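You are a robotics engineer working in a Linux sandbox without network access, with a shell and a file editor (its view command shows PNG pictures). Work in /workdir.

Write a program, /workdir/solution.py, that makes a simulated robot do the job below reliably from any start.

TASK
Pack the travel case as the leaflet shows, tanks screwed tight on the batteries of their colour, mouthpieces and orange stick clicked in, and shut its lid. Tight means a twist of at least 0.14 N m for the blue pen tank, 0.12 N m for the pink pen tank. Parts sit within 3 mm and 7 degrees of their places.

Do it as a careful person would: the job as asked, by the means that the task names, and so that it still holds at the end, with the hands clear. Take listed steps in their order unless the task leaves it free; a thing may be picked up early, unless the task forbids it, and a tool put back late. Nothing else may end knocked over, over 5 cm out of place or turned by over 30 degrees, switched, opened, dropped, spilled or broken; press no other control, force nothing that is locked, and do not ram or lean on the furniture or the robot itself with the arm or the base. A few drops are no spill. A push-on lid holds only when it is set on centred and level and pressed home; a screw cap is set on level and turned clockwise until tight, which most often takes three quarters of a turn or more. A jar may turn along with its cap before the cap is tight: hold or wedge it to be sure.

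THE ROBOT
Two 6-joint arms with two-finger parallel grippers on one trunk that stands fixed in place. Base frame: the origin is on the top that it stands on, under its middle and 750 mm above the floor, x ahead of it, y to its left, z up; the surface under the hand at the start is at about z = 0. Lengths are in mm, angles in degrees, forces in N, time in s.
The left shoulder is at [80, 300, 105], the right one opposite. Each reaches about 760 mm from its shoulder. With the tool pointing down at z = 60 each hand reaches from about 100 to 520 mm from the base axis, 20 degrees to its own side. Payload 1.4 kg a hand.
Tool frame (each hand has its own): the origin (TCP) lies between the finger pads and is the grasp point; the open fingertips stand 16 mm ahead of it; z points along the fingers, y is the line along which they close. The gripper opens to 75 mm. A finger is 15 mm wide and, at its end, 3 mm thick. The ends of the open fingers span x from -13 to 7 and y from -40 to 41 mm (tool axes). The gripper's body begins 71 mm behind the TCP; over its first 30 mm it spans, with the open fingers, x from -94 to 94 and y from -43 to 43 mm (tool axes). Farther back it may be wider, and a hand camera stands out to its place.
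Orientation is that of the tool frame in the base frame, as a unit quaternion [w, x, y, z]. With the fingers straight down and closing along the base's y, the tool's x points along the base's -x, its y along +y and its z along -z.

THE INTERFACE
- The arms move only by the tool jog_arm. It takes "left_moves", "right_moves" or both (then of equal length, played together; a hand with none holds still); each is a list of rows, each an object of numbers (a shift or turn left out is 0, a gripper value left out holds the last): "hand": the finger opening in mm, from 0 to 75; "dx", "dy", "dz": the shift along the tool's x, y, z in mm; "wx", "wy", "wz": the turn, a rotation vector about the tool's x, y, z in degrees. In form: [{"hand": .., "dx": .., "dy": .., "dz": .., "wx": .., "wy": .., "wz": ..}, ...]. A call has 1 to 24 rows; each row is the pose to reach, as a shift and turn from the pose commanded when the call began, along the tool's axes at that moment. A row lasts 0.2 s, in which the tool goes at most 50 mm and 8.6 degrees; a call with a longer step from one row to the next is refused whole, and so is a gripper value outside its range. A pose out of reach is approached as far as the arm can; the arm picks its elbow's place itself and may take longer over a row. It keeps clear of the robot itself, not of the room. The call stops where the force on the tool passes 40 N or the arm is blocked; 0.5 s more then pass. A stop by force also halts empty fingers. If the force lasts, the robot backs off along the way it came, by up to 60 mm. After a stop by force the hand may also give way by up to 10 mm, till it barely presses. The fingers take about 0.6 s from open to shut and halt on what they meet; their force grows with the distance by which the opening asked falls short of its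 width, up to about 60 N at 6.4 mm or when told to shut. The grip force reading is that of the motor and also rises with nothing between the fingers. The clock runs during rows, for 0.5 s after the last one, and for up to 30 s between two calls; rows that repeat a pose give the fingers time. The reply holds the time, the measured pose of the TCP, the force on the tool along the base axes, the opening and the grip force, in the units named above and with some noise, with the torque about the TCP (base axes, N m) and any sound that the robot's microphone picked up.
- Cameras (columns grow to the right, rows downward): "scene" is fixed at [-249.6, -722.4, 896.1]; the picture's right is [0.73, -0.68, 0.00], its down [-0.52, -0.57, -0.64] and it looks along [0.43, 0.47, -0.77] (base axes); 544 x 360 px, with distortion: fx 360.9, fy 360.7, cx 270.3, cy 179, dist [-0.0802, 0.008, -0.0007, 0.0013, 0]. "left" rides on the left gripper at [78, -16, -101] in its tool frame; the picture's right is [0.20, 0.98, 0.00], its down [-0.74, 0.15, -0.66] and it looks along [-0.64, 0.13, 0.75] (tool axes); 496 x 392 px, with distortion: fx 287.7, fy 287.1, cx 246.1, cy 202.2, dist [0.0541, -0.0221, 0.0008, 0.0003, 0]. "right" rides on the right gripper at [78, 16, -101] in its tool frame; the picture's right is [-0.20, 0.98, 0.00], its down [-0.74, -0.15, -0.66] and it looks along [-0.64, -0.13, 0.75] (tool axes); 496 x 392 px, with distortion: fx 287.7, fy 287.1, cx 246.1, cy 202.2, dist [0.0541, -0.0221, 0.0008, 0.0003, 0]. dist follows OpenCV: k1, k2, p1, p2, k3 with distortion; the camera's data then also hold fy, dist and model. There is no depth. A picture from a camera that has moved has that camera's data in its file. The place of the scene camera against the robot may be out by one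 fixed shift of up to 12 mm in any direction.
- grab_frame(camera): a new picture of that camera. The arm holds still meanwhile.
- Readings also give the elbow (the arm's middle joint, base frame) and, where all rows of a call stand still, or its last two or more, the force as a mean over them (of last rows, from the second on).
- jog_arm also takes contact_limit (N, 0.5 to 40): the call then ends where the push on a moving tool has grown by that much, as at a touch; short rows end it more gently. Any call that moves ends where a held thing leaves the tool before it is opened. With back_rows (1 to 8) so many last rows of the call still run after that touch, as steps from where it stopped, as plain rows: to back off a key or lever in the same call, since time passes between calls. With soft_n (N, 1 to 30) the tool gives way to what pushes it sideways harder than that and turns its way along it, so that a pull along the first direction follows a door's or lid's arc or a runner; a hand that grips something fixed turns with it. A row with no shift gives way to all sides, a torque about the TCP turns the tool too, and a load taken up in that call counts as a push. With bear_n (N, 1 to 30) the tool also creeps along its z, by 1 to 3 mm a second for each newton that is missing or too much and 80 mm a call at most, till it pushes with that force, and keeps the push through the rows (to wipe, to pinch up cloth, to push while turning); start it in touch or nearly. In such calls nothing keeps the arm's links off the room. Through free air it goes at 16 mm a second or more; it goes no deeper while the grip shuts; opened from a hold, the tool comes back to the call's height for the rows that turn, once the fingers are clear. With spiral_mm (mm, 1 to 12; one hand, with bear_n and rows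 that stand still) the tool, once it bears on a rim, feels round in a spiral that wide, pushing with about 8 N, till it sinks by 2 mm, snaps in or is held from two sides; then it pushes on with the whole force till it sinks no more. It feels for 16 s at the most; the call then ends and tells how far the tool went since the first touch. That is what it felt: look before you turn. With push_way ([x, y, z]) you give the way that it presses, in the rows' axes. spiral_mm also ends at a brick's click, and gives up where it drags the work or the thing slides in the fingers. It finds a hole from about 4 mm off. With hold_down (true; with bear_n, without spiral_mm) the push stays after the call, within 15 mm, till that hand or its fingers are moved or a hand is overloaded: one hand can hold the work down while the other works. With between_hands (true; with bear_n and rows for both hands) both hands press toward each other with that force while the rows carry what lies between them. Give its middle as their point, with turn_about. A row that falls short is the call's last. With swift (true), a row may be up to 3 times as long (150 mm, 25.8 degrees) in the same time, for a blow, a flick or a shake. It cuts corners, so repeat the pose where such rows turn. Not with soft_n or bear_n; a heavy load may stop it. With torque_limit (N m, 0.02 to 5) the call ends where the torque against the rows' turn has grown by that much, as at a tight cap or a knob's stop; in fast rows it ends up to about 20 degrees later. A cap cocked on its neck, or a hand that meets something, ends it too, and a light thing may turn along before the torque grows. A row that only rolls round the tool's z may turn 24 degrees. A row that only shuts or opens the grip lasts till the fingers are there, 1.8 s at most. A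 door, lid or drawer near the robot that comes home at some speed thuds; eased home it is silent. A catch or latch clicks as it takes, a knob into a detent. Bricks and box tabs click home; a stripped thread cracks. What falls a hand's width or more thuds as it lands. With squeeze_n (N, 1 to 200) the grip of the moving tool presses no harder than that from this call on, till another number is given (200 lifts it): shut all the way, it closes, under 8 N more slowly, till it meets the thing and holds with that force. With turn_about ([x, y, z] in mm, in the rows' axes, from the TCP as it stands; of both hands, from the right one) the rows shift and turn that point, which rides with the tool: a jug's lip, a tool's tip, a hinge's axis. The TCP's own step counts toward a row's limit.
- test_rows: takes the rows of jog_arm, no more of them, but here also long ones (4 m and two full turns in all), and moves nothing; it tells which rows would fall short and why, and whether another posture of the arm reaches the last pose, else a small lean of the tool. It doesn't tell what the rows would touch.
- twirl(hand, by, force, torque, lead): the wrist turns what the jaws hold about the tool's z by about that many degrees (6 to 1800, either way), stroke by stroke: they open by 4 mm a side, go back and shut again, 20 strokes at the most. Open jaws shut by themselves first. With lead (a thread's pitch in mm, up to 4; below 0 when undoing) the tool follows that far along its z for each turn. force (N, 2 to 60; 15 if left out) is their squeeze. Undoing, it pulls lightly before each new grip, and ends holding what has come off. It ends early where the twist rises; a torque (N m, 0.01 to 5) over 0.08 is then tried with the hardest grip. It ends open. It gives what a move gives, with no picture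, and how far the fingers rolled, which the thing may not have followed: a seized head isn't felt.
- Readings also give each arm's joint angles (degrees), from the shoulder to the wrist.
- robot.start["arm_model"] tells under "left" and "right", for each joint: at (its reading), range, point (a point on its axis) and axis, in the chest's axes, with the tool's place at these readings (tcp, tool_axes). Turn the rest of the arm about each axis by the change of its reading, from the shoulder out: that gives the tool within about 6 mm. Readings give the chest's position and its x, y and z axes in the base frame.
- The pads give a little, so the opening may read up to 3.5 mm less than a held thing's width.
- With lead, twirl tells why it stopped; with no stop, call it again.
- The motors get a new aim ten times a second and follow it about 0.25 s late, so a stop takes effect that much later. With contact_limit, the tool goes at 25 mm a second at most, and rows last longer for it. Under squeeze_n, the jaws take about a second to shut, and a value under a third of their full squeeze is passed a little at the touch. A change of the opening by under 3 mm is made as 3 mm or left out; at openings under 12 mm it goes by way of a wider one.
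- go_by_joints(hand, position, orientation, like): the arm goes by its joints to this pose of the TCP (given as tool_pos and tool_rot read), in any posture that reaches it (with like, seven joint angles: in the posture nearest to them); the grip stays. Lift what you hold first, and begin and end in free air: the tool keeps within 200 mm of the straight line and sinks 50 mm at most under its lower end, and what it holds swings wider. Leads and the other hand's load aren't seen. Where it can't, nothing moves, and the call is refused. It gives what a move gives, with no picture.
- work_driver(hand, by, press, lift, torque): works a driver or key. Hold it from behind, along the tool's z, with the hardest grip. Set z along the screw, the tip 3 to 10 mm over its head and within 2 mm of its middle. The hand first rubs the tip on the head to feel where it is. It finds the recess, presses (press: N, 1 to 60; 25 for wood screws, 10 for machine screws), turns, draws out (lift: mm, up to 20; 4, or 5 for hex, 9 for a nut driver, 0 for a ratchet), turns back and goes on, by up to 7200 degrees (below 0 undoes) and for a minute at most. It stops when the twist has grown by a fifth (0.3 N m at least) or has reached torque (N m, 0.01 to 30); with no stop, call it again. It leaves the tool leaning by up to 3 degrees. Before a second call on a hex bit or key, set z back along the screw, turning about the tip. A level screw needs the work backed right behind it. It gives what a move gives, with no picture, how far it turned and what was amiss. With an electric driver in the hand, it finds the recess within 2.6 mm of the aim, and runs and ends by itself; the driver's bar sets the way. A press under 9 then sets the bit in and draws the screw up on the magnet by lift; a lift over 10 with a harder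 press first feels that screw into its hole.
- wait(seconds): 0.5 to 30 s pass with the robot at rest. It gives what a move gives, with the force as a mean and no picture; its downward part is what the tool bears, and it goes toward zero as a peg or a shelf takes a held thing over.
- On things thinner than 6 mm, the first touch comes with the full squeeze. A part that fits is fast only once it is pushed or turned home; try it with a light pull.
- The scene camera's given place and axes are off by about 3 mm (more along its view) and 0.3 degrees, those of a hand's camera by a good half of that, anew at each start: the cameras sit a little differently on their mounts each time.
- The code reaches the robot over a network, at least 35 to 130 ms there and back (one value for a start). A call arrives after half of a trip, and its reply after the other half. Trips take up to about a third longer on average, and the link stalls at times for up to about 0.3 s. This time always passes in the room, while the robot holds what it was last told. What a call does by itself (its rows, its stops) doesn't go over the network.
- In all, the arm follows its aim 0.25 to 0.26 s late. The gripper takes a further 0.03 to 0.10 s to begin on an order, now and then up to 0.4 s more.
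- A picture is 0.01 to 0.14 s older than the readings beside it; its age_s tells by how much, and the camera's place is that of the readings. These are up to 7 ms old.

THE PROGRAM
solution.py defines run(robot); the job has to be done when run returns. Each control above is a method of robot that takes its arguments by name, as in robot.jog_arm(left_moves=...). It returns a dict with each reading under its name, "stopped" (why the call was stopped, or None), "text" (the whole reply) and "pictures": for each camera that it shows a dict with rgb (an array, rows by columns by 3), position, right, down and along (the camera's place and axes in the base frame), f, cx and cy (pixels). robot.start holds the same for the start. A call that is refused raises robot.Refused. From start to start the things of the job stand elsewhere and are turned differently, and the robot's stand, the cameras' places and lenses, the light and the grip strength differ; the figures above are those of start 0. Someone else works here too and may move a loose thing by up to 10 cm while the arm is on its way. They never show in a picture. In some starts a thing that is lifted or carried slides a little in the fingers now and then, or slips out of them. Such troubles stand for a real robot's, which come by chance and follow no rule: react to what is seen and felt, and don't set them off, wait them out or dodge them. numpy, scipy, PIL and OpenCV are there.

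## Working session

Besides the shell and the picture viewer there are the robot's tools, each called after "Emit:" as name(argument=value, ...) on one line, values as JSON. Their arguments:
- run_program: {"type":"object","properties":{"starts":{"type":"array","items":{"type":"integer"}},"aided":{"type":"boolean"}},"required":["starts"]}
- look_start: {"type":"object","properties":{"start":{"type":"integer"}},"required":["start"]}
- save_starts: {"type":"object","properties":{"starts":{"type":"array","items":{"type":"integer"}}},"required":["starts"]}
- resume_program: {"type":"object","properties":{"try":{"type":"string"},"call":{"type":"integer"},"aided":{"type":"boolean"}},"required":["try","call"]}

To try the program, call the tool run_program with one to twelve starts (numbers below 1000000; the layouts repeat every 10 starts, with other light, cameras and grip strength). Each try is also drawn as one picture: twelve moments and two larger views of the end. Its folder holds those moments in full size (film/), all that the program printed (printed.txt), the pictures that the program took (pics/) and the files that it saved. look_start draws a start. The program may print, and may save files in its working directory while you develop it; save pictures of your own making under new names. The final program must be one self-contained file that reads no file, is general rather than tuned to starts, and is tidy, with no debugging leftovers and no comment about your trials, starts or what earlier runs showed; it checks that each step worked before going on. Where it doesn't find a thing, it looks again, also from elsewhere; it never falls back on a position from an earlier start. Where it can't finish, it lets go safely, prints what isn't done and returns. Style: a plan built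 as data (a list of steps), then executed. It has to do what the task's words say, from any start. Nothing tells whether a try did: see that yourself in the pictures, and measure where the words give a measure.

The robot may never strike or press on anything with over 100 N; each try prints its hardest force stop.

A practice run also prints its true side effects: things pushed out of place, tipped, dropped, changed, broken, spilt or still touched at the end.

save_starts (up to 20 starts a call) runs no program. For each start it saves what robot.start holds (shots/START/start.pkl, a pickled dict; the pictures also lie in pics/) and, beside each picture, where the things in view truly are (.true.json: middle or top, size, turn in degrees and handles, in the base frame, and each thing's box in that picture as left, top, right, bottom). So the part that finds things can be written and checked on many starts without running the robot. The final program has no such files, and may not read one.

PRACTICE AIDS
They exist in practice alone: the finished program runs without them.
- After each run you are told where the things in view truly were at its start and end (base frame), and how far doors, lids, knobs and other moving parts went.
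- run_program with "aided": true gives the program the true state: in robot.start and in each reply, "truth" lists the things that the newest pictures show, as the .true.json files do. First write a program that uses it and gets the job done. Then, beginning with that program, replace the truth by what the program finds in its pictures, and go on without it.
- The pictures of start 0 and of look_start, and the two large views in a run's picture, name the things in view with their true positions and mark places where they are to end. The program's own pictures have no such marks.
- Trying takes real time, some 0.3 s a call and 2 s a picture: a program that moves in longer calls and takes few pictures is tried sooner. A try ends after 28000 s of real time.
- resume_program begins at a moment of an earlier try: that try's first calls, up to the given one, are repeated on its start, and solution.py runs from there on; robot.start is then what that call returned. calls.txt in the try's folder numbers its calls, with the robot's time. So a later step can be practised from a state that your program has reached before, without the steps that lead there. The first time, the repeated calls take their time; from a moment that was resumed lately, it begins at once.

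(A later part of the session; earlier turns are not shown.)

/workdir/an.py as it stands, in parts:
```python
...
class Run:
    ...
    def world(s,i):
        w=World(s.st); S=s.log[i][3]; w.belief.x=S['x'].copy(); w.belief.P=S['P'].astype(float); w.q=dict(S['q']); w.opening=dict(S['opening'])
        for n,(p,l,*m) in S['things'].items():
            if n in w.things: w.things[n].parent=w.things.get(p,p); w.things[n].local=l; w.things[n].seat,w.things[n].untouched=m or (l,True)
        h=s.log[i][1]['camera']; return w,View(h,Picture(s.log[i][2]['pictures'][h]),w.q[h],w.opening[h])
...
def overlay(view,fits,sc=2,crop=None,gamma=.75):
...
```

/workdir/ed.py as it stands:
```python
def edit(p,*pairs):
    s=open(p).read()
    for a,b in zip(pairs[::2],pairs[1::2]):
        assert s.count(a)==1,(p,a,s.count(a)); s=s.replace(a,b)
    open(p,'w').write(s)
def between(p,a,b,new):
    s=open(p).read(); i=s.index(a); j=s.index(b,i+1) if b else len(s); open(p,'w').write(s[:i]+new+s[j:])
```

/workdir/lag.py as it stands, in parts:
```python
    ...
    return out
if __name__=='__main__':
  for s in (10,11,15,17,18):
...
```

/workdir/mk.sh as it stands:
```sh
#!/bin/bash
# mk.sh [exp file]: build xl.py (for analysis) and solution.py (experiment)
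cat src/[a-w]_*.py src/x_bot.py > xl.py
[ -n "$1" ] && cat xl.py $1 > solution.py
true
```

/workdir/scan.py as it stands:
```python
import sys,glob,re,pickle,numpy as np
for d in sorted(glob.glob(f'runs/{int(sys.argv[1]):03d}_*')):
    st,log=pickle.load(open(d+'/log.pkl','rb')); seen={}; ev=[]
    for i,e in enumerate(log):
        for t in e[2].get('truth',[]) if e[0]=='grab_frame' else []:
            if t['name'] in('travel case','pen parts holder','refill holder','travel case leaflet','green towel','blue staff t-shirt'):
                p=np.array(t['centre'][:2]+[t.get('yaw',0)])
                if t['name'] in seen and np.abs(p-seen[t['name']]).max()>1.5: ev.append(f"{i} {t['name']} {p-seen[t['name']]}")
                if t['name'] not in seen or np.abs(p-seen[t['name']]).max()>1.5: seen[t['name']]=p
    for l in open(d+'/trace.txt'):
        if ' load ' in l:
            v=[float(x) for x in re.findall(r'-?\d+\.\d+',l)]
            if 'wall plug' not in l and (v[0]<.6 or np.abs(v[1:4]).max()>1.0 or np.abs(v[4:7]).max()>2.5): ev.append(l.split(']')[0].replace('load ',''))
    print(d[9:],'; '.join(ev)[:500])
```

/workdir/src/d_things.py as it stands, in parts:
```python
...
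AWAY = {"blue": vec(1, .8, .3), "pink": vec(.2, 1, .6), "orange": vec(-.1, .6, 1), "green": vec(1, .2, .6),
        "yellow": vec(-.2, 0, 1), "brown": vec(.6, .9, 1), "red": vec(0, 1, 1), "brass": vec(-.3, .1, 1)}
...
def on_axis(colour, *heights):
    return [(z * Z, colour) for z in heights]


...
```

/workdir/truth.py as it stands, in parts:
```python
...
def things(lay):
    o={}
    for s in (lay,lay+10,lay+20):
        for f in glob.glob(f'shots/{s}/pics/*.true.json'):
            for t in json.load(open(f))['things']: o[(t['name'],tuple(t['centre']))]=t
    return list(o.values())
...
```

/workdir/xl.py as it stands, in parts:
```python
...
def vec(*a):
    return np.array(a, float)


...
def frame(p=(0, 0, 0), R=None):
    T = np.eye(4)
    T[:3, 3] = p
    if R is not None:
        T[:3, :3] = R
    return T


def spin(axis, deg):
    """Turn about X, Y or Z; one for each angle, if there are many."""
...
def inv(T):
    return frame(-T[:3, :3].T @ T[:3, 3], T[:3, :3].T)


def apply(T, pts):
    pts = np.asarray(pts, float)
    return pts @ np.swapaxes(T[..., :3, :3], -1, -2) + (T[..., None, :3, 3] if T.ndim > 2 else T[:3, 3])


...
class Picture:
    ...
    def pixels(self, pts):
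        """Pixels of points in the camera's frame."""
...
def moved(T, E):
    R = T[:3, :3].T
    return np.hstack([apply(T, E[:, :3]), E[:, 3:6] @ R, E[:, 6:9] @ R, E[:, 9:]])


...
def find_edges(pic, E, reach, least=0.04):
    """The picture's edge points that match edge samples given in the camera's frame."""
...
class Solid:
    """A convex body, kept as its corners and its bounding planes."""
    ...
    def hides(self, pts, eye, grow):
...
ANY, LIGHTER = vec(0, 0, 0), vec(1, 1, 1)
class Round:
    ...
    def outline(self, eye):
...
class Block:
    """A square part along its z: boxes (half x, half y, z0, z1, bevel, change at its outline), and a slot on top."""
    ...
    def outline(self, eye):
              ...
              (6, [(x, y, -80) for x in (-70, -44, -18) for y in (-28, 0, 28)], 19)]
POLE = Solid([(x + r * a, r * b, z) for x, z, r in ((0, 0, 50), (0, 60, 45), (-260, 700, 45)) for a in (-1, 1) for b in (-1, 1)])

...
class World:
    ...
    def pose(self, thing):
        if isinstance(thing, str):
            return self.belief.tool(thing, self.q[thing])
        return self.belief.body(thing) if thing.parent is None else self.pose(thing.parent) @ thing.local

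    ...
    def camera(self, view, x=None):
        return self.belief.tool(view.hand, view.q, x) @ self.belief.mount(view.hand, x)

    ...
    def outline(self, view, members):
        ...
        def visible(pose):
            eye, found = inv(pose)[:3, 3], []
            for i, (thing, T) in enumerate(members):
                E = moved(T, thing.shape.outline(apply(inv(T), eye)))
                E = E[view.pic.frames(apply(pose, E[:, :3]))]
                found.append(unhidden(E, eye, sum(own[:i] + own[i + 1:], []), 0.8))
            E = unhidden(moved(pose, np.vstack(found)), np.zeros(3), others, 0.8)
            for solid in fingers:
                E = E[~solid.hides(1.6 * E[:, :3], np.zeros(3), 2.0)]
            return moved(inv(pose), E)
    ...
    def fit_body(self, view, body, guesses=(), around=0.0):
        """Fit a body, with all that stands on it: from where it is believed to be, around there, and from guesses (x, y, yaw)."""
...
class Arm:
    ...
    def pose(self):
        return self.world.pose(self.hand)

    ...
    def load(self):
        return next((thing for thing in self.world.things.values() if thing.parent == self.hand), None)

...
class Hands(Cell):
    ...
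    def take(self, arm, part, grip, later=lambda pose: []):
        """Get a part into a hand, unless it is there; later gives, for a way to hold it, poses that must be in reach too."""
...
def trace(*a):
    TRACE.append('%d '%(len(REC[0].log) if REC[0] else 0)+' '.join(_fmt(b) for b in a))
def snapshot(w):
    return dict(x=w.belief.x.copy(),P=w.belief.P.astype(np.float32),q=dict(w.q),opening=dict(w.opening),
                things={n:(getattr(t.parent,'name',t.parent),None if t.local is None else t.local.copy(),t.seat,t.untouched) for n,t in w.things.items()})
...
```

View /tmp/a.png

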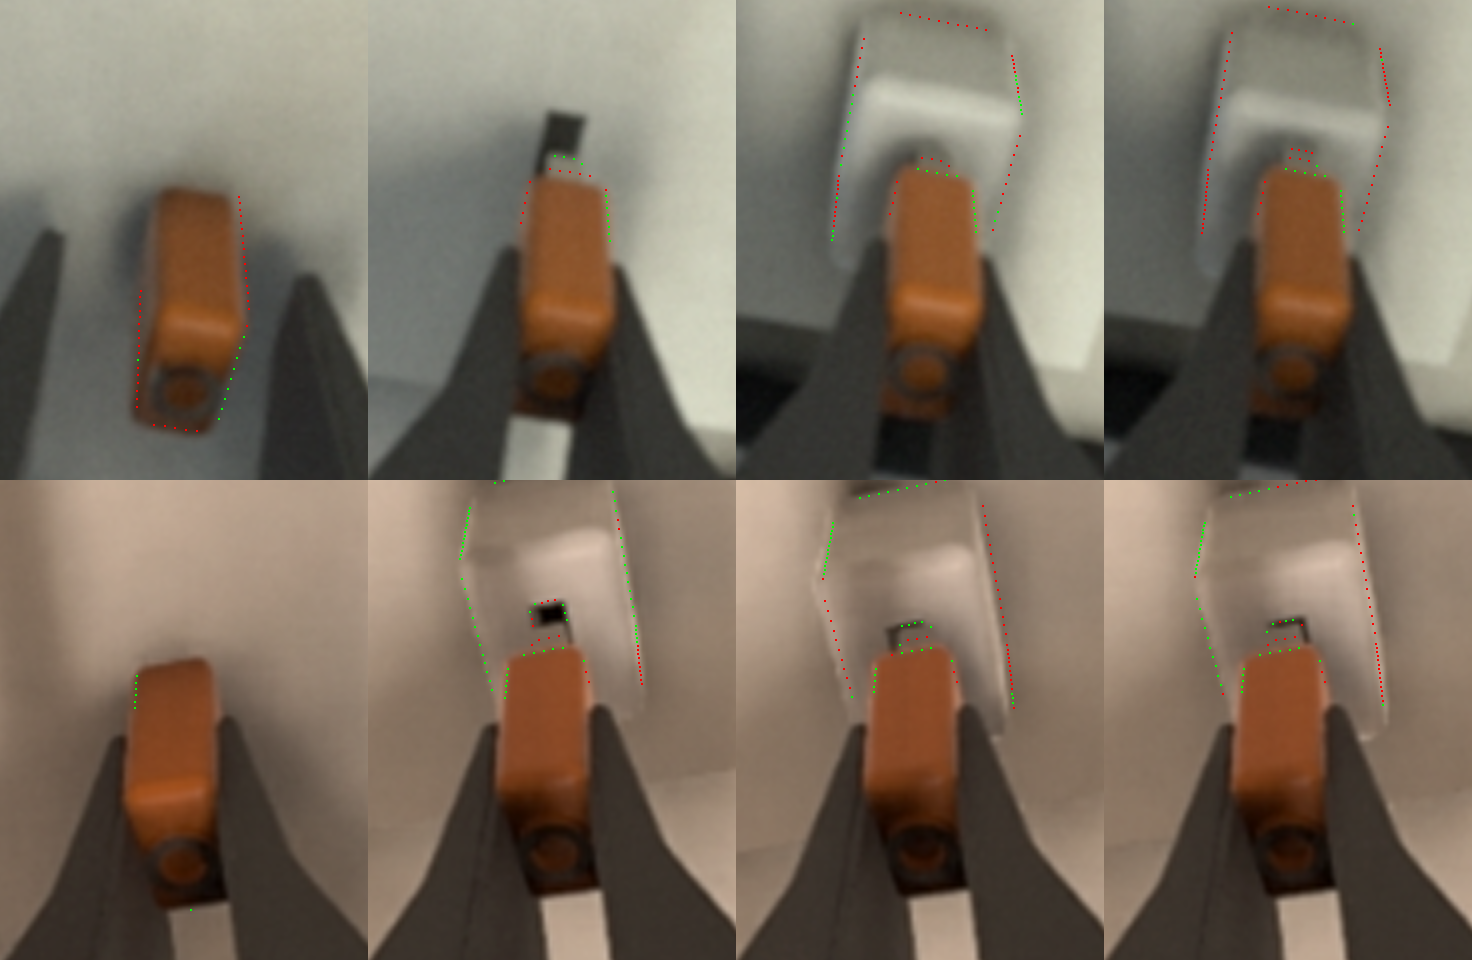

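```bash
cd /workdir && sed -n 1,122p src/c_shapes.py; sed -n 1,99p src/d_things.py; python3 scan.py 27
```

```text
# ---------------------------------------------------------------- shapes

class Solid:
    """A convex body, kept as its corners and its bounding planes."""

    def __init__(self, corners, planes=None):
        self.corners = np.asarray(corners, float)
        if planes is None:
            planes = np.unique(ConvexHull(self.corners).equations.round(5), axis=0)
        self.planes = planes

    def at(self, T):
        normals = self.planes[:, :3] @ T[:3, :3].T
        return Solid(apply(T, self.corners), np.c_[normals, self.planes[:, 3] - normals @ T[:3, 3]])

    def gap(self, pts):
        """A lower bound of the distance to each point; below zero inside."""
        return (pts @ self.planes[:, :3].T + self.planes[:, 3]).max(-1)

    def hides(self, pts, eye, grow):
        near = pts @ self.planes[:, :3].T + self.planes[:, 3] - grow
        far = self.planes[:, :3] @ eye + self.planes[:, 3] - grow
        cut = near / np.where(np.abs(near - far) < 1e-9, 1e-9, near - far)
        enter = np.where(near > 0, cut, 0).max(1)
        leave = np.where(far > 0, cut, 1).min(1)
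        return (enter < leave) & ~((near > 0) & (far > 0)).any(1)


def box(x, y, z):
    return Solid([(a, b, c) for a in x for b in y for c in z])


def drum(z0, z1, r0, r1):
    a = np.arange(12) * np.pi / 6
    return Solid(np.vstack([np.c_[r * np.cos(a), r * np.sin(a), 0 * a + z] for r, z in ((r0, z0), (r1, z1))]))


def unhidden(E, eye, solids, grow):
    for solid in solids:
        E = E[~solid.hides(E[:, :3], eye, grow)]
    return E


NO_EDGES = np.zeros((0, 13))
ANY, LIGHTER = vec(0, 0, 0), vec(1, 1, 1)


class Round:
    """A turned part along its z: sections (z0, z1, r0, r1, change at its outline), lines round it, and a bore on top."""

    def __init__(self, sections, spots, lines=(), bore=None):
        self.sections, self.spots, self.lines, self.bore = sections, spots, lines, bore
        self.length, self.thickness = sections[-1][1], 2 * max(s[2] for s in sections)
        self.solids = [drum(*s[:4]) for s in sections]
        profile = [(0, 0, None)]
        for z0, z1, r0, r1, change in sections:
            profile += [(r0, z0, change)] * (abs(r0 - profile[-1][0]) > 0.5) + [(r1, z1, change)]
        profile.append((0, self.length, None))
        normals = [unit((b[1] - a[1], a[0] - b[0])) for a, b in zip(profile, profile[1:])]
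        self.corners = [(r, z, change, m, n) for (r, z, change), m, n in zip(profile[1:], normals, normals[1:])
                        if change is not None and m[0] * n[1] - m[1] * n[0] > 0.05]

    def outline(self, eye):
        far, way = max(math.hypot(eye[0], eye[1]), 1e-6), math.atan2(eye[1], eye[0])
        found, step = [NO_EDGES], 1.2 * np.linalg.norm(eye) / far

        def ring(r, z):
            E = round_edge(z * Z, r, ANY, round(12 + 3.5 * r))
            return E, np.c_[E[:, 6:9] @ eye - r, np.full(len(E), eye[2] - z)]

        for z0, z1, r0, r1, change in self.sections:
            tangent = (r0 + (r1 - r0) / (z1 - z0) * (eye[2] - z0)) / far
            if change is not None and abs(tangent) < 0.95 and z1 - z0 > 1.5 * step:
                for a in (way - math.acos(tangent), way + math.acos(tangent)):
                    out = vec(math.cos(a), math.sin(a), 0)
                    found.append(straight_edge(r0 * out + z0 * Z, r1 * out + z1 * Z, out, change, step, step / 2, 1.0))
        for r, z, change, m, n in self.corners:
            E, sight = ring(r, z)
            E[:, 6:9], E[:, 9:12] = E[:, 6:9] * (m + n)[0] + Z * (m + n)[1], change
            found.append(E[(sight @ m > 0) != (sight @ n > 0)])
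        for z, r, change in self.lines:
            E, sight = ring(r, z)
            E[:, 6:9], E[:, 9:12] = Z, change
            found.append(E[sight[:, 0] > 0.3 * np.linalg.norm(sight, axis=1)])
        if self.bore and eye[2] > self.length:
            found.append(round_edge(self.length * Z, self.bore, ANY, 14))
        return unhidden(np.vstack(found), eye, self.solids, -0.25)


def slab_outline(eye, half_x, half_y, z0, z1, change, bevel=0.0, step=1.5):
    """The edges of an upright box that stand against what lies behind it."""
    half, middle = vec(half_x, half_y, (z1 - z0) / 2), Z * (z0 + z1) / 2
    found = [NO_EDGES]
    for k in range(3):
        i, j = (k + 1) % 3, (k + 2) % 3
        for a in (-1, 1):
            for b in (-1, 1):
                if (a * (eye - middle)[i] > half[i]) == (b * (eye - middle)[j] > half[j]):
                    continue
                along, corner = np.eye(3)[k], np.eye(3)[i] * a + np.eye(3)[j] * b
                centre = middle + corner * (half - bevel)
                out = unit(np.cross(along, eye - centre))
                out = out if out @ corner > 0 else -out
                run = along * (half[k] - bevel)
                found.append(straight_edge(centre + out * bevel - run, centre + out * bevel + run, out, change, step))
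    return np.vstack(found)


def rim_edges(corners, z, change, step=2.5):
    """The sides of a flat outline whose corners run counter-clockwise."""
    pts = [vec(x, y, z) for x, y in corners]
    return np.vstack([straight_edge(a, b, np.cross(unit(b - a), Z), change, step)
                      for a, b in zip(pts, pts[1:] + pts[:1]) if np.linalg.norm(b - a) > 2.4])


def oblong(x, y, half_x, half_y):
    return [(x - half_x, y - half_y), (x + half_x, y - half_y), (x + half_x, y + half_y), (x - half_x, y + half_y)]


class Block:


# ---------------------------------------------------------------- the things of the job

# The way each colour leans from grey, in the logarithms of red, green and blue.
HUE = {"blue": vec(-.17, -.06, .23), "pink": vec(.24, -.21, -.03), "orange": vec(.44, -.01, -.43),
       "green": vec(-.27, .27, 0), "yellow": vec(.3, .18, -.48), "brown": vec(.2, -.02, -.18),
       "red": vec(.54, -.28, -.26), "brass": vec(.24, .07, -.31), "lining": vec(-.37, -.05, .42)}
# How the colour changes from a part to what lies behind it.
AWAY = {"blue": vec(1, .8, .3), "pink": vec(.2, 1, .6), "orange": vec(-.1, .6, 1), "green": vec(1, .2, .6),
        "yellow": vec(-.2, 0, 1), "brown": vec(.6, .9, 1), "red": vec(0, 1, 1), "brass": vec(-.3, .1, 1)}

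FOAM_TOP = 22.0
RINGS = {"brown": 54, "green": 18, "yellow": -18, "red": -54}
RING_X = 88
COIL_HOLES = [(x, 58) for x in (-88, -56, -24, 8)]
BATTERY_SOCKETS = {"blue": (-70, 45), "pink": (-20, 45)}
PEN_SLOTS = {"pink": -23, "blue": -55}
LID_OPEN, LID_DEPTH = 112.0, 34.0


def on_axis(colour, *heights):
    return [(z * Z, colour) for z in heights]


def battery(colour):
    away, fade = AWAY[colour], 0.2 - unit(HUE[colour])
    return Round([(0, 3.2, 6.8, 6.8, ANY), (3.2, 61.8, 6.75, 6.75, away), (61.8, 70, 6.9, 6.9, ANY), (70, 74, 3, 3, AWAY["brass"])],
                 on_axis(colour, 28, 46), lines=[(3.2, 6.9, -fade), (55.6, 6.9, away), (58, 6.9, -away), (61.8, 6.9, fade)])


def tank(colour):
    away, fade = AWAY[colour], 0.2 - unit(HUE[colour])
    return Round([(0, 8, 6.9, 6.9, ANY), (8, 36.7, 6.55, 6.55, away), (36.7, 45, 6.9, 6.9, ANY)],
                 on_axis(colour, 22), lines=[(8, 6.9, -fade), (36.7, 6.9, fade), (45, 6.9, ANY)], bore=2.95)


def refill(colour):
    away = AWAY[colour]
    return Round([(0, 3.3, 9.5, 9.5, ANY), (3.3, 24.3, 9.5, 9.5, away), (24.3, 26, 9.5, 9.5, None), (26, 30.5, 9.5, 7.2, None),
                  (30.5, 40, 7.2, 7.2, away), (40, 46, 3.5, 3.5, None)],
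                 on_axis(colour, 12, 38), lines=[(3.3, 9.5, -away), (24.3, 9.5, away), (30.5, 7.2, -away)])


MOUTHPIECE = Round([(0, 6, 2.6, 2.6, LIGHTER), (6, 13, 4.6, 4, LIGHTER), (13, 20, 4, 4.3, LIGHTER)], on_axis("black", 13))
COIL = Round([(0, 24.3, 5.35, 5.35, ANY), (24.3, 26, 5.35, 3, None)], on_axis("brass", 18),
             lines=[(15.5, 5.35, vec(-.1, .3, 1)), (18, 5.35, vec(-.5, -.7, -1))])
CAR_PLUG = Round([(0, 3, 2.5, 2.5, None), (3, 10, 6, 9.4, LIGHTER), (10, 37.6, 9.4, 9.4, LIGHTER), (37.6, 49.4, 10.3, 10.3, ANY)],
                 on_axis("black", 12, 30), lines=[(37.6, 10.3, LIGHTER)])
WALL_PLUG = Block([(7.5, 3, 0, 15.4, 0, None), (15, 11.1, 15.4, 44.8, 3.7, ANY)], [], slot=(6.1, 2.4))
STICK = Block([(6, 2.3, 0, 8.5, 0, ANY), (8.9, 4.7, 8.5, 38, 1.2, AWAY["orange"])], on_axis("orange", 16, 30))


class Holder:
    ground = 100, 75

    def __init__(self, top, sockets):
        self.top, self.spots = top, []
        self.solids = [box((-100, 100), (-75, 75), (0, top))]
        self.rim = np.vstack([rim_edges(oblong(0, 0, 100, 75), top, ANY, 3.5)]
                             + [round_edge((x, y, top), r, LIGHTER, round(3 * r)) for x, y, r in sockets])

    def outline(self, eye):
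        return self.rim


class Case:
    ground = 112.5, 80

    def __init__(self):
        self.top = FOAM_TOP
        self.solids = [box((-112.5, 112.5), (-80, 80), (0, FOAM_TOP))]
        self.marks = np.vstack(
            [round_edge((RING_X, y, FOAM_TOP), 13.5, AWAY[c] - 0.3, 32) for c, y in RINGS.items()]
            + [round_edge((43, y, FOAM_TOP), 5, AWAY[c] - 0.3, 14) for c, y in PEN_SLOTS.items()]
            + [round_edge((x, y, FOAM_TOP), 6.05, LIGHTER, 20) for x, y in COIL_HOLES]
            + [rim_edges(oblong(0, 0, 109.3, 76.9), FOAM_TOP, -LIGHTER, 4.5)])
        plug = [(-101, 9), (-84.6, 9), (-84.6, 15.5), (-53.3, 15.5), (-53.3, 9.75), (-21.4, 9.75)]
        pens = [(-68, -73), (-42, -73)]
        for y in sorted(PEN_SLOTS.values()):
            side = [(-42, 7.53), (16.5, 7.53), (16.5, 5.3), (30.7, 5.3)]
            pens += [(x, y - w) for x, w in side] + [(x, y + w) for x, w in side[::-1]]
        pens += [(-42, -5), (-68, -5)]
        for y in sorted(PEN_SLOTS.values())[::-1]:
            pens += [(-68, y + 7.53), (-101, y + 7.53), (-101, y - 7.53), (-68, y - 7.53)]
        pockets = oblong(25, 18, 26, 11), [(x, 18 - w) for x, w in plug] + [(x, 18 + w) for x, w in plug[::-1]], pens
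        self.rims = np.vstack([rim_edges(p, FOAM_TOP, LIGHTER) for p in pockets])
        self.spots = ([(vec(RING_X, y + side, FOAM_TOP), c) for c, y in RINGS.items() for side in (-11.5, 11.5)]
                      + [(vec(x, y, FOAM_TOP), "foam") for x in (-95, -40, 25, 62) for y in (-70, -39, 0, 41, 68)]
                      + [(vec(x, y, 12), "black") for x in (-113, 113) for y in (-60, 0, 60)]
                      + [(vec(x, y, 12), "black") for x in (-80, 0, 80) for y in (-81, 84)]
                      + [(vec(x, y, 0), "white") for x in (-135, 135) for y in (-95, -30)])

    def outline(self, eye):
        sight = eye - self.rims[:, :3]
        facing = np.sum(sight * self.rims[:, 6:9], 1) < -0.15 * np.linalg.norm(sight, axis=1)
        return np.vstack([self.marks, self.rims[facing]])


start30 98 blue battery 0.79 147 [-0.58 -0.07 1.30 -0.09 0.29 -0.33; 150 blue battery 0.54 103 [-0.82 0.01 -0.47 0.01 -0.11 0.37; 158 blue battery 0.81 119 [-1.98 -7.48 1.02 -0.91 0.63 1.83; 167 blue battery 0.93 112 [-0.96 0.14 -1.18 -0.48 0.23 -0.10; 169 blue battery 0.88 108 [-1.05 0.08 -1.15 -0.56 0.24 -0.06; 264 pink battery 0.77 147 [-1.83 -1.29 0.77 -0.80 0.84 -0.80; 289 pink battery 0.76 125 [0.62 -4.62 0.09 -0.10 0.05 0.32; 536 stick 0.57 13 [-0.05 -0.13 0.15 0.10 -0.57 -0.31
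start31 108 blue battery 0.82 161 [-0.89 0.08 1.20 0.12 0.28 -0.53; 121 blue battery 0.82 160 [-0.98 0.12 1.36 0.18 0.36 -0.56; 133 blue battery 0.77 147 [-0.33 -0.24 1.58 -0.34 0.63 -0.52; 145 blue battery 0.70 133 [-0.38 -0.17 1.18 -0.25 0.72 -0.50; 157 blue battery 0.58 102 [0.38 -0.17 -2.25 -0.26 1.15 0.48; 165 blue battery 0.81 136 [-1.14 -5.36 0.50 -0.60 0.25 0.65; 250 pink battery 0.79 153 [-0.82 -0.08 1.76 -0.12 0.32 -0.03; 263 pink battery 0.76 146 [-0.69 -0.11 1.71 -0.17 0.03 0.01; 275 pink ba
start32 143 blue battery 0.70 114 [0.79 -0.47 -2.49 -0.69 1.03 0.13; 269 pink battery 0.78 131 [-0.42 -4.89 0.14 -0.13 0.36 0.80; 277 pink battery 0.80 131 [0.87 -0.20 -2.82 -0.39 0.25 -0.16; 522 stick 0.52 11 [-0.14 0.21 0.12 -0.39 0.22 0.39; 696 stick 0.58 11 [-0.30 0.15 -0.01 -0.18 -0.54 0.29; 725 stick 0.57 12 [-0.04 0.17 0.16 -0.15 0.99 0.33; 887 coil 1 0.50 14 [-0.15 -0.07 -0.01 0.19 -0.26 -0.01
start33 119 blue battery 0.73 137 [-0.35 -0.20 1.22 -0.33 -0.54 -0.09; 131 blue battery 0.74 144 [-1.12 0.02 1.64 0.03 -0.57 0.05; 143 blue battery 0.74 137 [-2.08 -0.23 0.00 -0.00 -0.18 0.16; 156 blue battery 0.64 122 [0.68 -0.28 -2.05 -0.41 -0.02 0.30; 166 blue battery 0.80 131 [1.06 -3.40 -0.17 0.21 0.11 0.77; 241 pink battery 0.70 141 [-3.25 -3.92 0.88 -0.89 0.99 -0.41; 254 pink battery 0.71 146 [1.25 0.13 -0.84 0.28 1.19 0.63; 267 pink battery 0.38 54 [-0.11 -0.10 0.72 -0.22 -0.65 0.04; 280 pink ba
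start34 140 blue battery 0.78 143 [-1.12 0.51 0.26 0.75 1.14 0.18; 152 blue battery 0.79 138 [-0.90 0.26 -3.10 0.39 0.42 0.99; 161 blue battery 0.85 123 [-1.12 -3.04 0.52 -0.70 -0.81 0.20; 224 pink battery 0.84 130 [-0.15 -0.24 1.04 -0.36 0.26 -0.17; 272 pink battery 0.77 146 [-1.91 -0.67 0.66 -0.72 0.54 -0.30; 284 pink battery 0.70 115 [1.93 -3.86 0.34 -0.39 0.22 0.68; 418 pink battery 0.84 124 [-0.70 0.04 -1.38 -0.00 0.15 0.24; 421 pink battery 0.65 96 [-0.81 0.06 -1.22 -0.00 0.12 0.22; 423 pink batte
start35 131 blue battery 0.87 153 [-0.61 -0.50 -1.04 -0.73 -0.19 0.06; 144 blue battery 0.85 142 [-0.43 -0.20 -1.11 -0.29 -0.40 -0.16; 156 blue battery 0.88 133 [-0.70 -5.58 0.39 -0.44 0.60 0.29; 235 pink battery 0.83 156 [-1.13 0.23 1.02 0.35 0.43 -0.34; 247 pink battery 0.83 155 [-1.12 0.22 1.57 0.34 0.56 -0.27; 260 pink battery 0.85 156 [-0.95 0.12 1.22 0.18 0.43 -0.22; 272 pink battery 0.81 152 [-1.62 0.42 1.20 0.64 0.40 -0.24; 285 pink battery 0.70 124 [-0.42 0.02 -1.33 0.02 -0.51 0.67; 293 pink ba
start36 136 blue battery 0.81 160 [-1.40 -1.01 -0.75 -1.35 -0.26 -0.18; 147 blue battery 0.80 129 [-0.55 -0.47 -2.20 -0.63 -0.33 -0.58; 225 pink battery 0.84 152 [-0.16 -0.29 -1.09 -0.43 0.07 -0.01; 237 pink battery 0.85 156 [-0.67 -0.47 -1.10 -0.71 0.22 0.01; 263 pink battery 0.79 157 [-1.81 -0.73 0.35 -1.10 -0.06 -0.07; 284 pink battery 0.95 124 [1.15 -0.12 0.82 0.40 1.51 0.12; 286 pink battery 0.93 123 [0.93 -0.09 1.11 0.28 1.75 0.09; 439 blue battery 0.90 146 [-0.12 0.11 -1.11 -0.02 0.13 -0.03; 442 
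start37 
start38 102 blue battery 0.78 150 [-1.85 0.31 1.00 0.39 0.61 -0.72; 114 blue battery 0.77 147 [-1.67 0.22 1.06 0.28 1.08 -0.44; 126 blue battery 0.73 138 [-1.61 0.33 1.51 0.41 1.53 0.27; 138 blue battery 0.72 137 [-1.87 0.41 0.71 0.51 1.32 0.02; 150 blue battery 0.62 108 [-0.66 0.27 -2.00 0.33 0.95 1.21; 159 blue battery 0.77 118 [-2.60 -4.15 0.26 -0.28 -0.68 0.75; 167 blue battery 0.79 92 [-0.95 0.19 -1.08 -0.15 0.29 -0.17; 169 blue battery 0.84 100 [-1.18 0.11 -0.85 -0.15 0.65 -0.09; 235 pink battery 
start39 116 blue battery 0.81 149 [-0.32 -0.18 1.16 -0.27 -0.37 0.32; 152 blue battery 0.78 126 [-0.56 -0.36 0.73 -0.53 -4.07 -0.24; 251 pink battery 0.68 123 [-0.44 -0.67 -1.11 -1.01 -0.18 -1.14; 263 pink battery 0.78 147 [-2.37 -2.56 0.95 -1.07 1.44 -0.45; 286 pink battery 0.83 139 [3.67 -1.30 -0.47 0.61 -0.74 0.39; 332 blue mouthpiece 0.53 9 [-0.30 0.04 -0.18 -0.08 -1.30 0.01
```

```bash
cd /workdir && cat > sets.py <<'E'
# picture sets of the stick and plug steps
from an import *
def steps(r):
    L=[l.split() for l in open(r.d+'/trace.txt') if '=====' in l]
    return {' '.join(l[3:]):[i for i in r.pics if int(l[0])<=i<(int(L[k+1][0]) if k+1<len(L) else 10**6)] for k,l in enumerate(L)}
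def runs(*ns):
    for n in ns:
        for d in sorted(glob.glob(f'runs/{n:03d}_*')): yield n,int(d.split('start')[1]),Run(n,int(d.split('start')[1]))
def crop(v,w,p,half,sc,E=(),gamma=.9):
    uv=v.pic.pixels(apply(inv(w.camera(v)),p)).astype(int)
    x0=int(np.clip(uv[0]-half[0],0,496-2*half[0])); y0=int(np.clip(uv[1]-half[1],0,392-2*half[1]))
    return overlay(v,E,sc,(x0,y0,x0+2*half[0],y0+2*half[1]),gamma)
def sheet(ims,cols,path='/tmp/a.png'):
    ims=ims+[0*ims[0]]*(-len(ims)%cols)
    cv2.imwrite(path,np.vstack([np.hstack(ims[k:k+cols]) for k in range(0,len(ims),cols)])[...,::-1])
E
grep "=====" runs/026_start20/trace.txt | sed -n 7,10p; python3 - <<'E'
from sets import *
a=[];b=[]
for n,s,r in runs(27):
    P=steps(r).get('click the stick into the wall plug')
    if not P or s in (32,38,39): continue
    w,v=r.world(P[3]); a.append(crop(v,w,apply(w.pose(w.things['stick']),22*Z),(30,50),4))
    w,v=r.world(P[4]); b.append(crop(v,w,apply(w.pose(w.things['wall plug']),46*Z),(30,50),4))
sheet(a+b,6)
E
```

```text
474 ===== 6 pack_car_plug []
503 ===== 7 click_stick []
596 ===== 8 pack_wall_plug []
631 ===== 9 pack_upright [coil 1]
```

View /tmp/a.png

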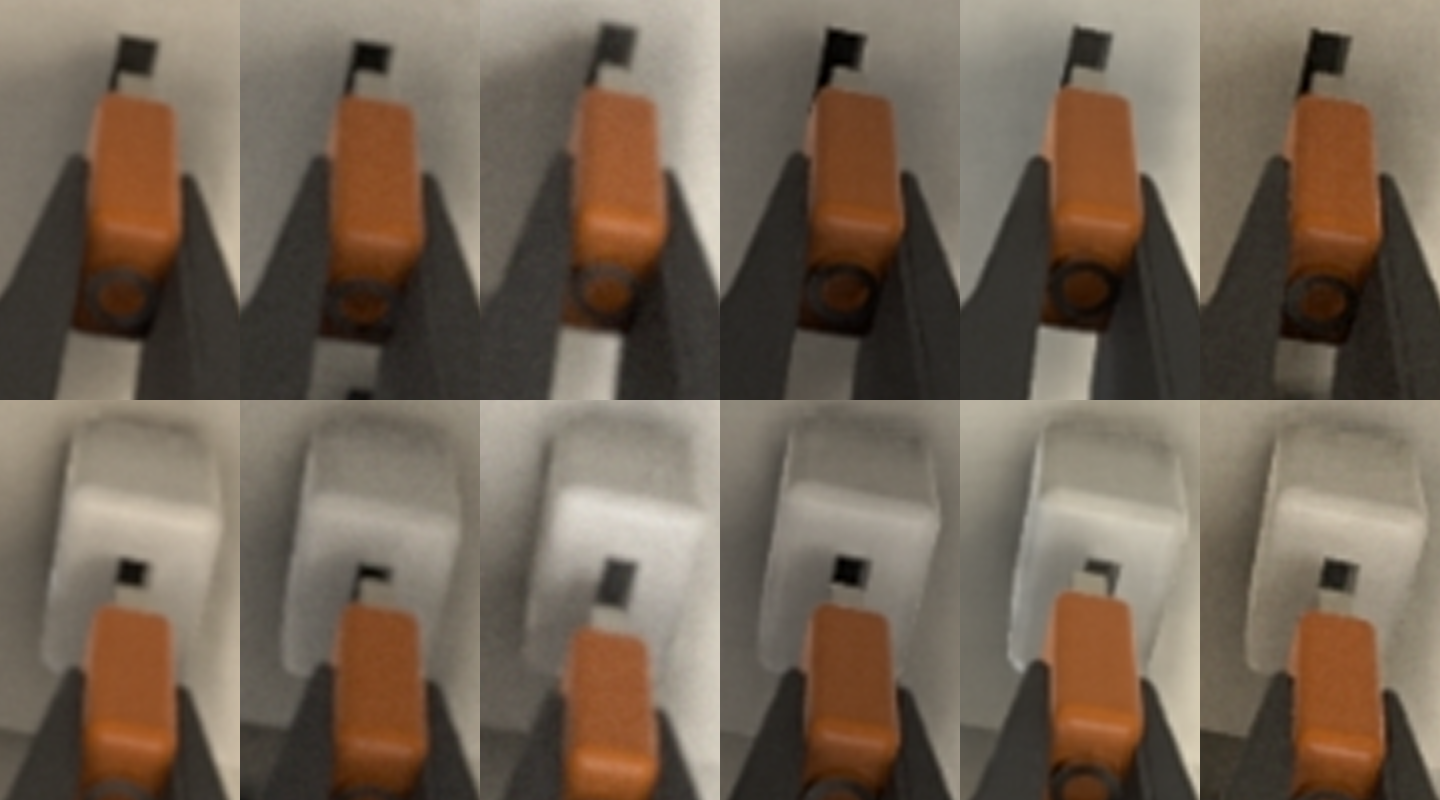

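```bash
cd /workdir && python3 - <<'E'
from ed import *
edit('src/g_world.py','E = E[~solid.hides(1.6 * E[:, :3], np.zeros(3), 2.0)]','E = E[~solid.hides(1.6 * E[:, :3], np.zeros(3), FINGER_MARGIN)]',
'POLE = Solid(','FINGER_MARGIN = 2.0\nPOLE = Solid(')
E
./mk.sh; cat > mkset.py <<'E'
# cache of (tag, run, start, world, view) for the stick and plug, with the body fitted and the part at its nominal pose
from sets import *
out=[]
for n,s,r in runs(23,26,27):
    S=steps(r); P=S.get('click the stick into the wall plug') or S.get('click_stick []'); Q=S.get('pack the wall plug') or S.get('pack_wall_plug []')
    if not P: continue
    for k,i in enumerate(P[:6]):
        w,v=r.world(i); st=w.things['pen parts holder']
        f=w.fit_body(v,st)
        if f.share>.42: f.take()
        for name in('stick','wall plug'): w.things[name].local=w.things[name].seat
        out.append((('hover','around','shut','lifted','over','near')[k],n,s,i,snapshot(w),v.hand,r.log[i][2]['pictures'][v.hand],None))
    for i in Q or []:
        w,v=r.world(i); p=w.things['wall plug']; tr={t['name']:t for t in r.log[i][2].get('truth',[])}
        if p.parent==v.hand and abs(w.pose(p)[2,2])<.5 and w.pose(p)[2,3]<70: tag='lay'
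        elif p.parent is w.things['case']: tag='laid'
        elif p.parent==v.hand: tag='held'
        elif isinstance(p.parent,str): tag='offered'
        else: tag='stands'
        if tag in('lay','laid','stands'):
            f=w.fit_body(v,w.things['case' if tag!='stands' else 'pen parts holder'])
            if f.share>.42: f.take()
        if sum(e[:3]==(tag,n,s) for e in out)<4: out.append((tag,n,s,i,snapshot(w),v.hand,r.log[i][2]['pictures'][v.hand],tr))
    st0=r.st
pickle.dump((st0,out),open('/tmp/set.pkl','wb')); print(len(out))
E
cat >> sets.py <<'E'
def cached(*tags):
    st,L=pickle.load(open('/tmp/set.pkl','rb'))
    for tag,n,s,i,S,h,pic,tr in L:
        if tag in tags:
            r=Run.__new__(Run); r.st=st; r.log={i:['',{'camera':h},{'pictures':{h:pic}},S]}; w,v=r.world(i); yield tag,n,s,i,w,v,tr
def residuals(w,v,thing,reach=4):
    "mean residual in mm (+ = picture's edge lies outside the model's) for each straight edge"
    pose=inv(w.camera(v))@w.pose(thing); E=w.outline(v,[(thing,np.eye(4))])(pose); out={}
    if not len(E): return out
    C=moved(pose,E); t,n,wt=find_edges(v.pic,C,reach); d=np.sum((t-v.pic.pixels(C[:,:3]))*n,1)*C[:,2]/v.pic.f[0]
    for e,dd,ww in zip(E,d,wt):
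        k=int(np.abs(e[3:6]).argmax()); key='xyz'[k]+':'+','.join('%+.0f'%(abs(e[j]) if j==1 and k==1 else e[j]) for j in range(3) if j!=k)
        if ww>0: out.setdefault(key,[]).append(dd)
    return {k:np.median(x) for k,x in out.items() if len(x)>=2}
E
time python3 mkset.py; python3 - <<'E'
from sets import *
import xl; xl.FINGER_MARGIN=.7
for name,tags in (('stick',('around','shut','lifted','over')),('wall plug',('over','near'))):
  for tag in tags:
    R={}
    for _,n,s,i,w,v,tr in cached(tag):
        if v.hand!='left': continue
        for k,x in residuals(w,v,w.things[name]).items(): R.setdefault(k,[]).append(x)
    print(name,tag,'; '.join('%s %.2f±%.2f(%d)'%(k,np.median(x),np.std(x),len(x)) for k,x in sorted(R.items()) if len(x)>3))
E
```

```text
Traceback (most recent call last):
  File "/workdir/mkset.py", line 5, in <module>
    S=steps(r); P=S.get('click the stick into the wall plug') or S.get('click_stick []'); Q=S.get('pack the wall plug') or S.get('pack_wall_plug []')
  File "/workdir/sets.py", line 5, in steps
    return {' '.join(l[3:]):[i for i in r.pics if int(l[0])<=i<(int(L[k+1][0]) if k+1<len(L) else 10**6)] for k,l in enumerate(L)}
                                                                ~~~^^^^^^^^^^^
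ValueError: invalid literal for int() with base 10: "trace('=====',k,f.__name__,a[:1]);"

real	0m2.686s
user	0m2.398s
sys	0m0.289s
Traceback (most recent call last):
  File "<stdin>", line 6, in <module>
  File "/workdir/sets.py", line 17, in cached
    st,L=pickle.load(open('/tmp/set.pkl','rb'))
                     ~~~~^^^^^^^^^^^^^^^^^^^^^
FileNotFoundError: [Errno 2] No such file or directory: '/tmp/set.pkl'
```

```bash
cd /workdir && sed -i "s/if '=====' in l\]/if ' ===== ' in l]/" sets.py; time python3 mkset.py; cat > res.py <<'E'
from sets import *
import xl; xl.FINGER_MARGIN=.7
def report(name,tags,hand=None):
  for tag in tags:
    R={}
    for _,n,s,i,w,v,tr in cached(tag):
        if hand and v.hand!=hand: continue
        for k,x in residuals(w,v,w.things[name]).items(): R.setdefault(k,[]).append(x)
    print(name,tag,'; '.join('%s %.2f±%.2f(%d)'%(k,np.median(x),np.std(x),len(x)) for k,x in sorted(R.items()) if len(x)>3))
if __name__=='__main__':
    report('stick',('hover','around','shut','lifted','over'),'left'); report('wall plug',('hover','over','near'),'left')
E
python3 res.py
```

```text
391
stick hover x:+5,+37 0.05±0.10(21); y:+9,+37 -0.31±0.14(21); z:+8,-5 -0.38±0.22(21); z:-8,+5 -0.25±0.09(21)
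stick around x:+5,+37 0.05±0.21(21); y:+9,+38 -0.86±0.34(21); z:+8,-5 0.04±0.14(21); z:-8,+5 -0.37±0.14(21)
stick shut y:+9,+38 -0.25±0.41(21); z:-8,+5 -0.29±0.38(21)
stick lifted x:-5,+10 -0.62±0.17(21); y:+9,+38 -0.14±0.38(21); y:-6,+0 -0.19±0.39(20); y:-9,+9 -1.24±0.34(21); z:-8,+5 -0.22±0.14(21)
stick over x:-5,+10 -0.59±0.14(21); y:+9,+38 -0.12±0.47(20); y:-6,+0 -0.15±0.36(19); y:-9,+9 -1.25±0.34(21); z:-8,+5 -0.27±0.11(21)
wall plug hover x:+10,+43 0.77±0.15(21); x:+2,+45 0.83±0.09(21); x:-11,+17 -0.01±0.03(21); x:-2,+45 -0.80±0.09(21); y:+14,+43 1.11±0.13(21); y:+6,+45 0.84±0.07(21); y:-15,+18 -0.16±0.14(21); y:-6,+45 -0.58±0.11(21); z:+14,-10 -0.03±0.16(21); z:-14,+10 -0.09±0.07(4); z:-14,+9 -0.06±0.09(17)
wall plug over x:+11,+42 0.07±0.24(21); x:+2,+45 0.20±0.17(20); x:-11,+19 0.02±0.09(21); x:-2,+45 -0.13±0.08(20); y:+15,+43 1.06±0.10(6); y:-15,+18 -0.21±0.96(21); y:-6,+45 -0.34±0.14(21); z:+12,-11 0.09±0.03(21); z:-12,+11 0.33±0.07(4); z:-13,+11 0.37±0.31(17)
wall plug near x:+11,+42 0.23±0.13(21); x:-11,+19 -0.01±0.09(21); y:-15,+18 -0.28±1.10(20); y:-6,+45 -0.37±0.22(15); z:+12,-11 0.07±0.09(21); z:-12,+11 0.30±0.16(11); z:-13,+11 0.38±0.14(10)
real	1m23.175s
user	1m19.448s
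sys	0m2.338s
```

```bash
cd /workdir && python3 - <<'E'
from ed import *
between('src/d_things.py','WALL_PLUG = Block','\n\nclass Holder','''WALL_PLUG = Block([(7.5, 3, 0, 16, 0, None), (15, 11, 16, 46, 3, ANY)], [], slot=(6.25, 2.5))
STICK = Block([(6, 2.25, 0, 10, 0, ANY), (9, 5, 10, 38, 2, AWAY["orange"])], on_axis("orange", 16, 30))
''')
E
./mk.sh; python3 - <<'E'
from res import *
report('stick',('hover','around','lifted','stands','laid'),None); report('wall plug',('hover','over','stands','laid'),None)
E
```

```text
stick hover x:+5,+36 -0.13±0.11(21); x:-5,+12 -1.26±0.22(21); y:+9,+37 -0.08±0.15(24); y:-9,+11 -0.12±0.13(24); z:+7,-5 -0.66±0.24(21); z:-7,+5 -0.47±0.11(12); z:-8,+5 -0.39±0.07(9)
stick around x:+5,+36 -0.11±0.20(21); x:-5,+12 -0.97±0.24(21); y:+9,+37 -0.38±0.33(24); y:-9,+11 0.15±0.28(24); z:+7,-5 -0.14±0.14(21); z:-7,+5 -0.50±0.06(6); z:-8,+5 -0.51±0.17(15)
stick lifted x:-5,+12 -0.79±0.16(21); y:+9,+37 0.07±0.36(24); y:-6,+0 -0.18±0.35(23); y:-9,+11 -0.31±0.33(24); z:-6,+2 -0.23±0.32(21); z:-7,+5 -0.46±0.17(6); z:-8,+5 -0.29±0.11(15)
stick stands x:+5,+36 -0.32±0.38(14); x:-5,+12 -1.10±0.75(21); y:+9,+37 -1.03±0.63(22); y:-9,+11 0.75±0.62(24); z:+7,-5 -0.60±0.35(14); z:-7,+5 -0.24±0.31(12); z:-8,+5 -0.14±0.35(9)
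stick laid x:-4,+10 1.08±0.25(14); y:+9,+12 0.86±0.43(16); y:-9,+37 0.96±0.16(16); z:-9,-3 0.48±0.24(14)
wall plug hover x:+10,+45 -0.29±0.15(21); x:+2,+46 -0.07±0.08(23); x:+3,+46 -0.06±0.08(12); x:-11,+18 0.10±0.04(23); x:-2,+46 -0.13±0.11(21); x:-3,+46 -0.16±0.11(12); y:+14,+45 0.09±0.14(24); y:+6,+46 0.00±0.08(24); y:-15,+18 -0.12±0.13(24); y:-6,+46 -0.07±0.12(24); z:+14,-10 -0.26±0.16(21); z:-14,+10 -0.35±0.05(10); z:-15,+10 -0.32±0.09(14)
wall plug over x:+11,+43 -0.09±0.15(17); x:+11,+44 -0.16±0.26(4); x:+2,+46 -0.07±0.09(13); x:+3,+46 -0.02±0.09(12); x:-11,+19 0.11±0.09(21); x:-2,+46 -0.12±0.10(15); x:-3,+46 -0.09±0.09(8); y:+15,+44 0.11±0.07(5); y:+15,+45 0.27±0.12(5); y:-15,+18 -0.17±0.87(24); y:-6,+46 0.04±0.12(24); z:+12,-11 0.15±0.04(21); z:-13,+11 0.22±0.23(21)
wall plug stands x:+11,+43 0.15±0.38(11); x:+11,+44 0.03±0.36(10); x:-11,+19 0.05±0.36(21); y:+15,+44 0.35±0.43(7); y:+15,+45 0.37±0.50(4); y:-15,+18 0.23±0.75(24); z:+12,-11 0.14±0.38(21); z:-13,+11 0.21±0.36(21)
wall plug laid x:-10,+17 0.05±0.14(11); y:+15,+19 -0.12±0.40(13); y:-15,+44 -0.29±0.30(16); z:-15,-9 0.13±0.27(14)
```

```bash
cd /workdir && python3 - <<'E'
from ed import *
edit('src/d_things.py','"orange": vec(-.1, .6, 1)','"orange": vec(-.8, 0, 1)','slot=(6.25, 2.5)','slot=(6.2, 2.4)','(9, 5, 10, 38, 2,','(9, 4.8, 10, 38, 1.5,')
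E
./mk.sh; cat >> res.py <<'E'
def lay_pose(w,tr):
    "in-hand pose moved so that the plug's centre is where the truth has it"
    p=w.things['wall plug']
    if 'travel case' not in tr or 'white wall plug' not in tr: return None
    C=frame(vec(*tr['travel case']['centre'])*vec(1,1,0))@spin(Z,tr['travel case']['yaw']); B=w.pose(w.things['case'])
    return apply(B@inv(C),vec(*tr['white wall plug']['centre'])), apply(B@inv(C),vec(*tr['orange charging stick']['centre'])) if 'orange charging stick' in tr else None
E
python3 - <<'E'
from res import *
report('stick',('hover','around','lifted','laid'),None)
R={}
for _,n,s,i,w,v,tr in cached('lay'):
    t=lay_pose(w,tr) if tr else None
    if t is None or t[1] is None: continue
    p=w.things['wall plug']; T=w.pose(p); d=(t[0]-apply(T,23*Z)+t[1]-apply(T,55.5*Z))/2
    p.local=inv(w.pose(v.hand))@frame(d)@T
    for nm in ('wall plug','stick'):
        for k,x in residuals(w,v,w.things[nm]).items(): R.setdefault(nm[:4]+k,[]).append(x)
print('; '.join('%s %.2f±%.2f(%d)'%(k,np.median(x),np.std(x),len(x)) for k,x in sorted(R.items()) if len(x)>5))
E
```

```text
stick hover x:+5,+37 0.20±0.09(21); x:-5,+11 -0.08±0.30(21); y:+9,+37 -0.18±0.12(24); y:-9,+11 -0.41±0.16(24); z:+8,-5 -0.15±0.12(21); z:-8,+5 -0.09±0.06(21)
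stick around x:+5,+37 0.03±0.20(21); x:-5,+11 -0.17±0.43(21); y:+9,+37 -0.54±0.33(24); z:+8,-5 -0.15±0.19(21); z:-8,+5 -0.14±0.11(21)
stick lifted x:-5,+11 -0.06±0.19(21); y:+9,+37 -0.16±0.38(20); y:-6,+0 -0.18±0.35(23); y:-9,+11 -0.47±0.33(24); z:-6,+2 -0.23±0.32(21); z:-8,+5 -0.13±0.12(21)
stick laid x:-4,+10 0.56±0.22(14); y:+9,+11 -0.58±0.33(16); y:-9,+37 -0.71±0.45(16); z:-9,-4 0.11±0.33(15)
sticx:+4,+10 -0.05±0.37(6); sticx:+4,+38 -0.43±0.36(33); sticx:-4,+10 0.14±0.31(36); sticx:-4,+38 -0.44±0.37(6); sticy:+9,+11 -0.08±0.38(43); sticy:-9,+37 -0.97±0.31(31); sticz:+9,+3 -0.05±0.37(34); sticz:+9,-3 -0.73±0.27(6); sticz:-9,+4 -0.60±0.43(7); sticz:-9,-4 -0.62±0.30(36); wallx:+9,+46 -0.17±0.32(13); wallx:-10,+17 0.18±0.33(36); wallx:-10,+45 0.69±0.39(6); wally:+15,+43 0.45±0.31(11); wally:-15,+44 -0.40±0.44(43); wallz:+15,+8 0.56±0.33(22); wallz:+15,-8 0.39±0.46(6)
```

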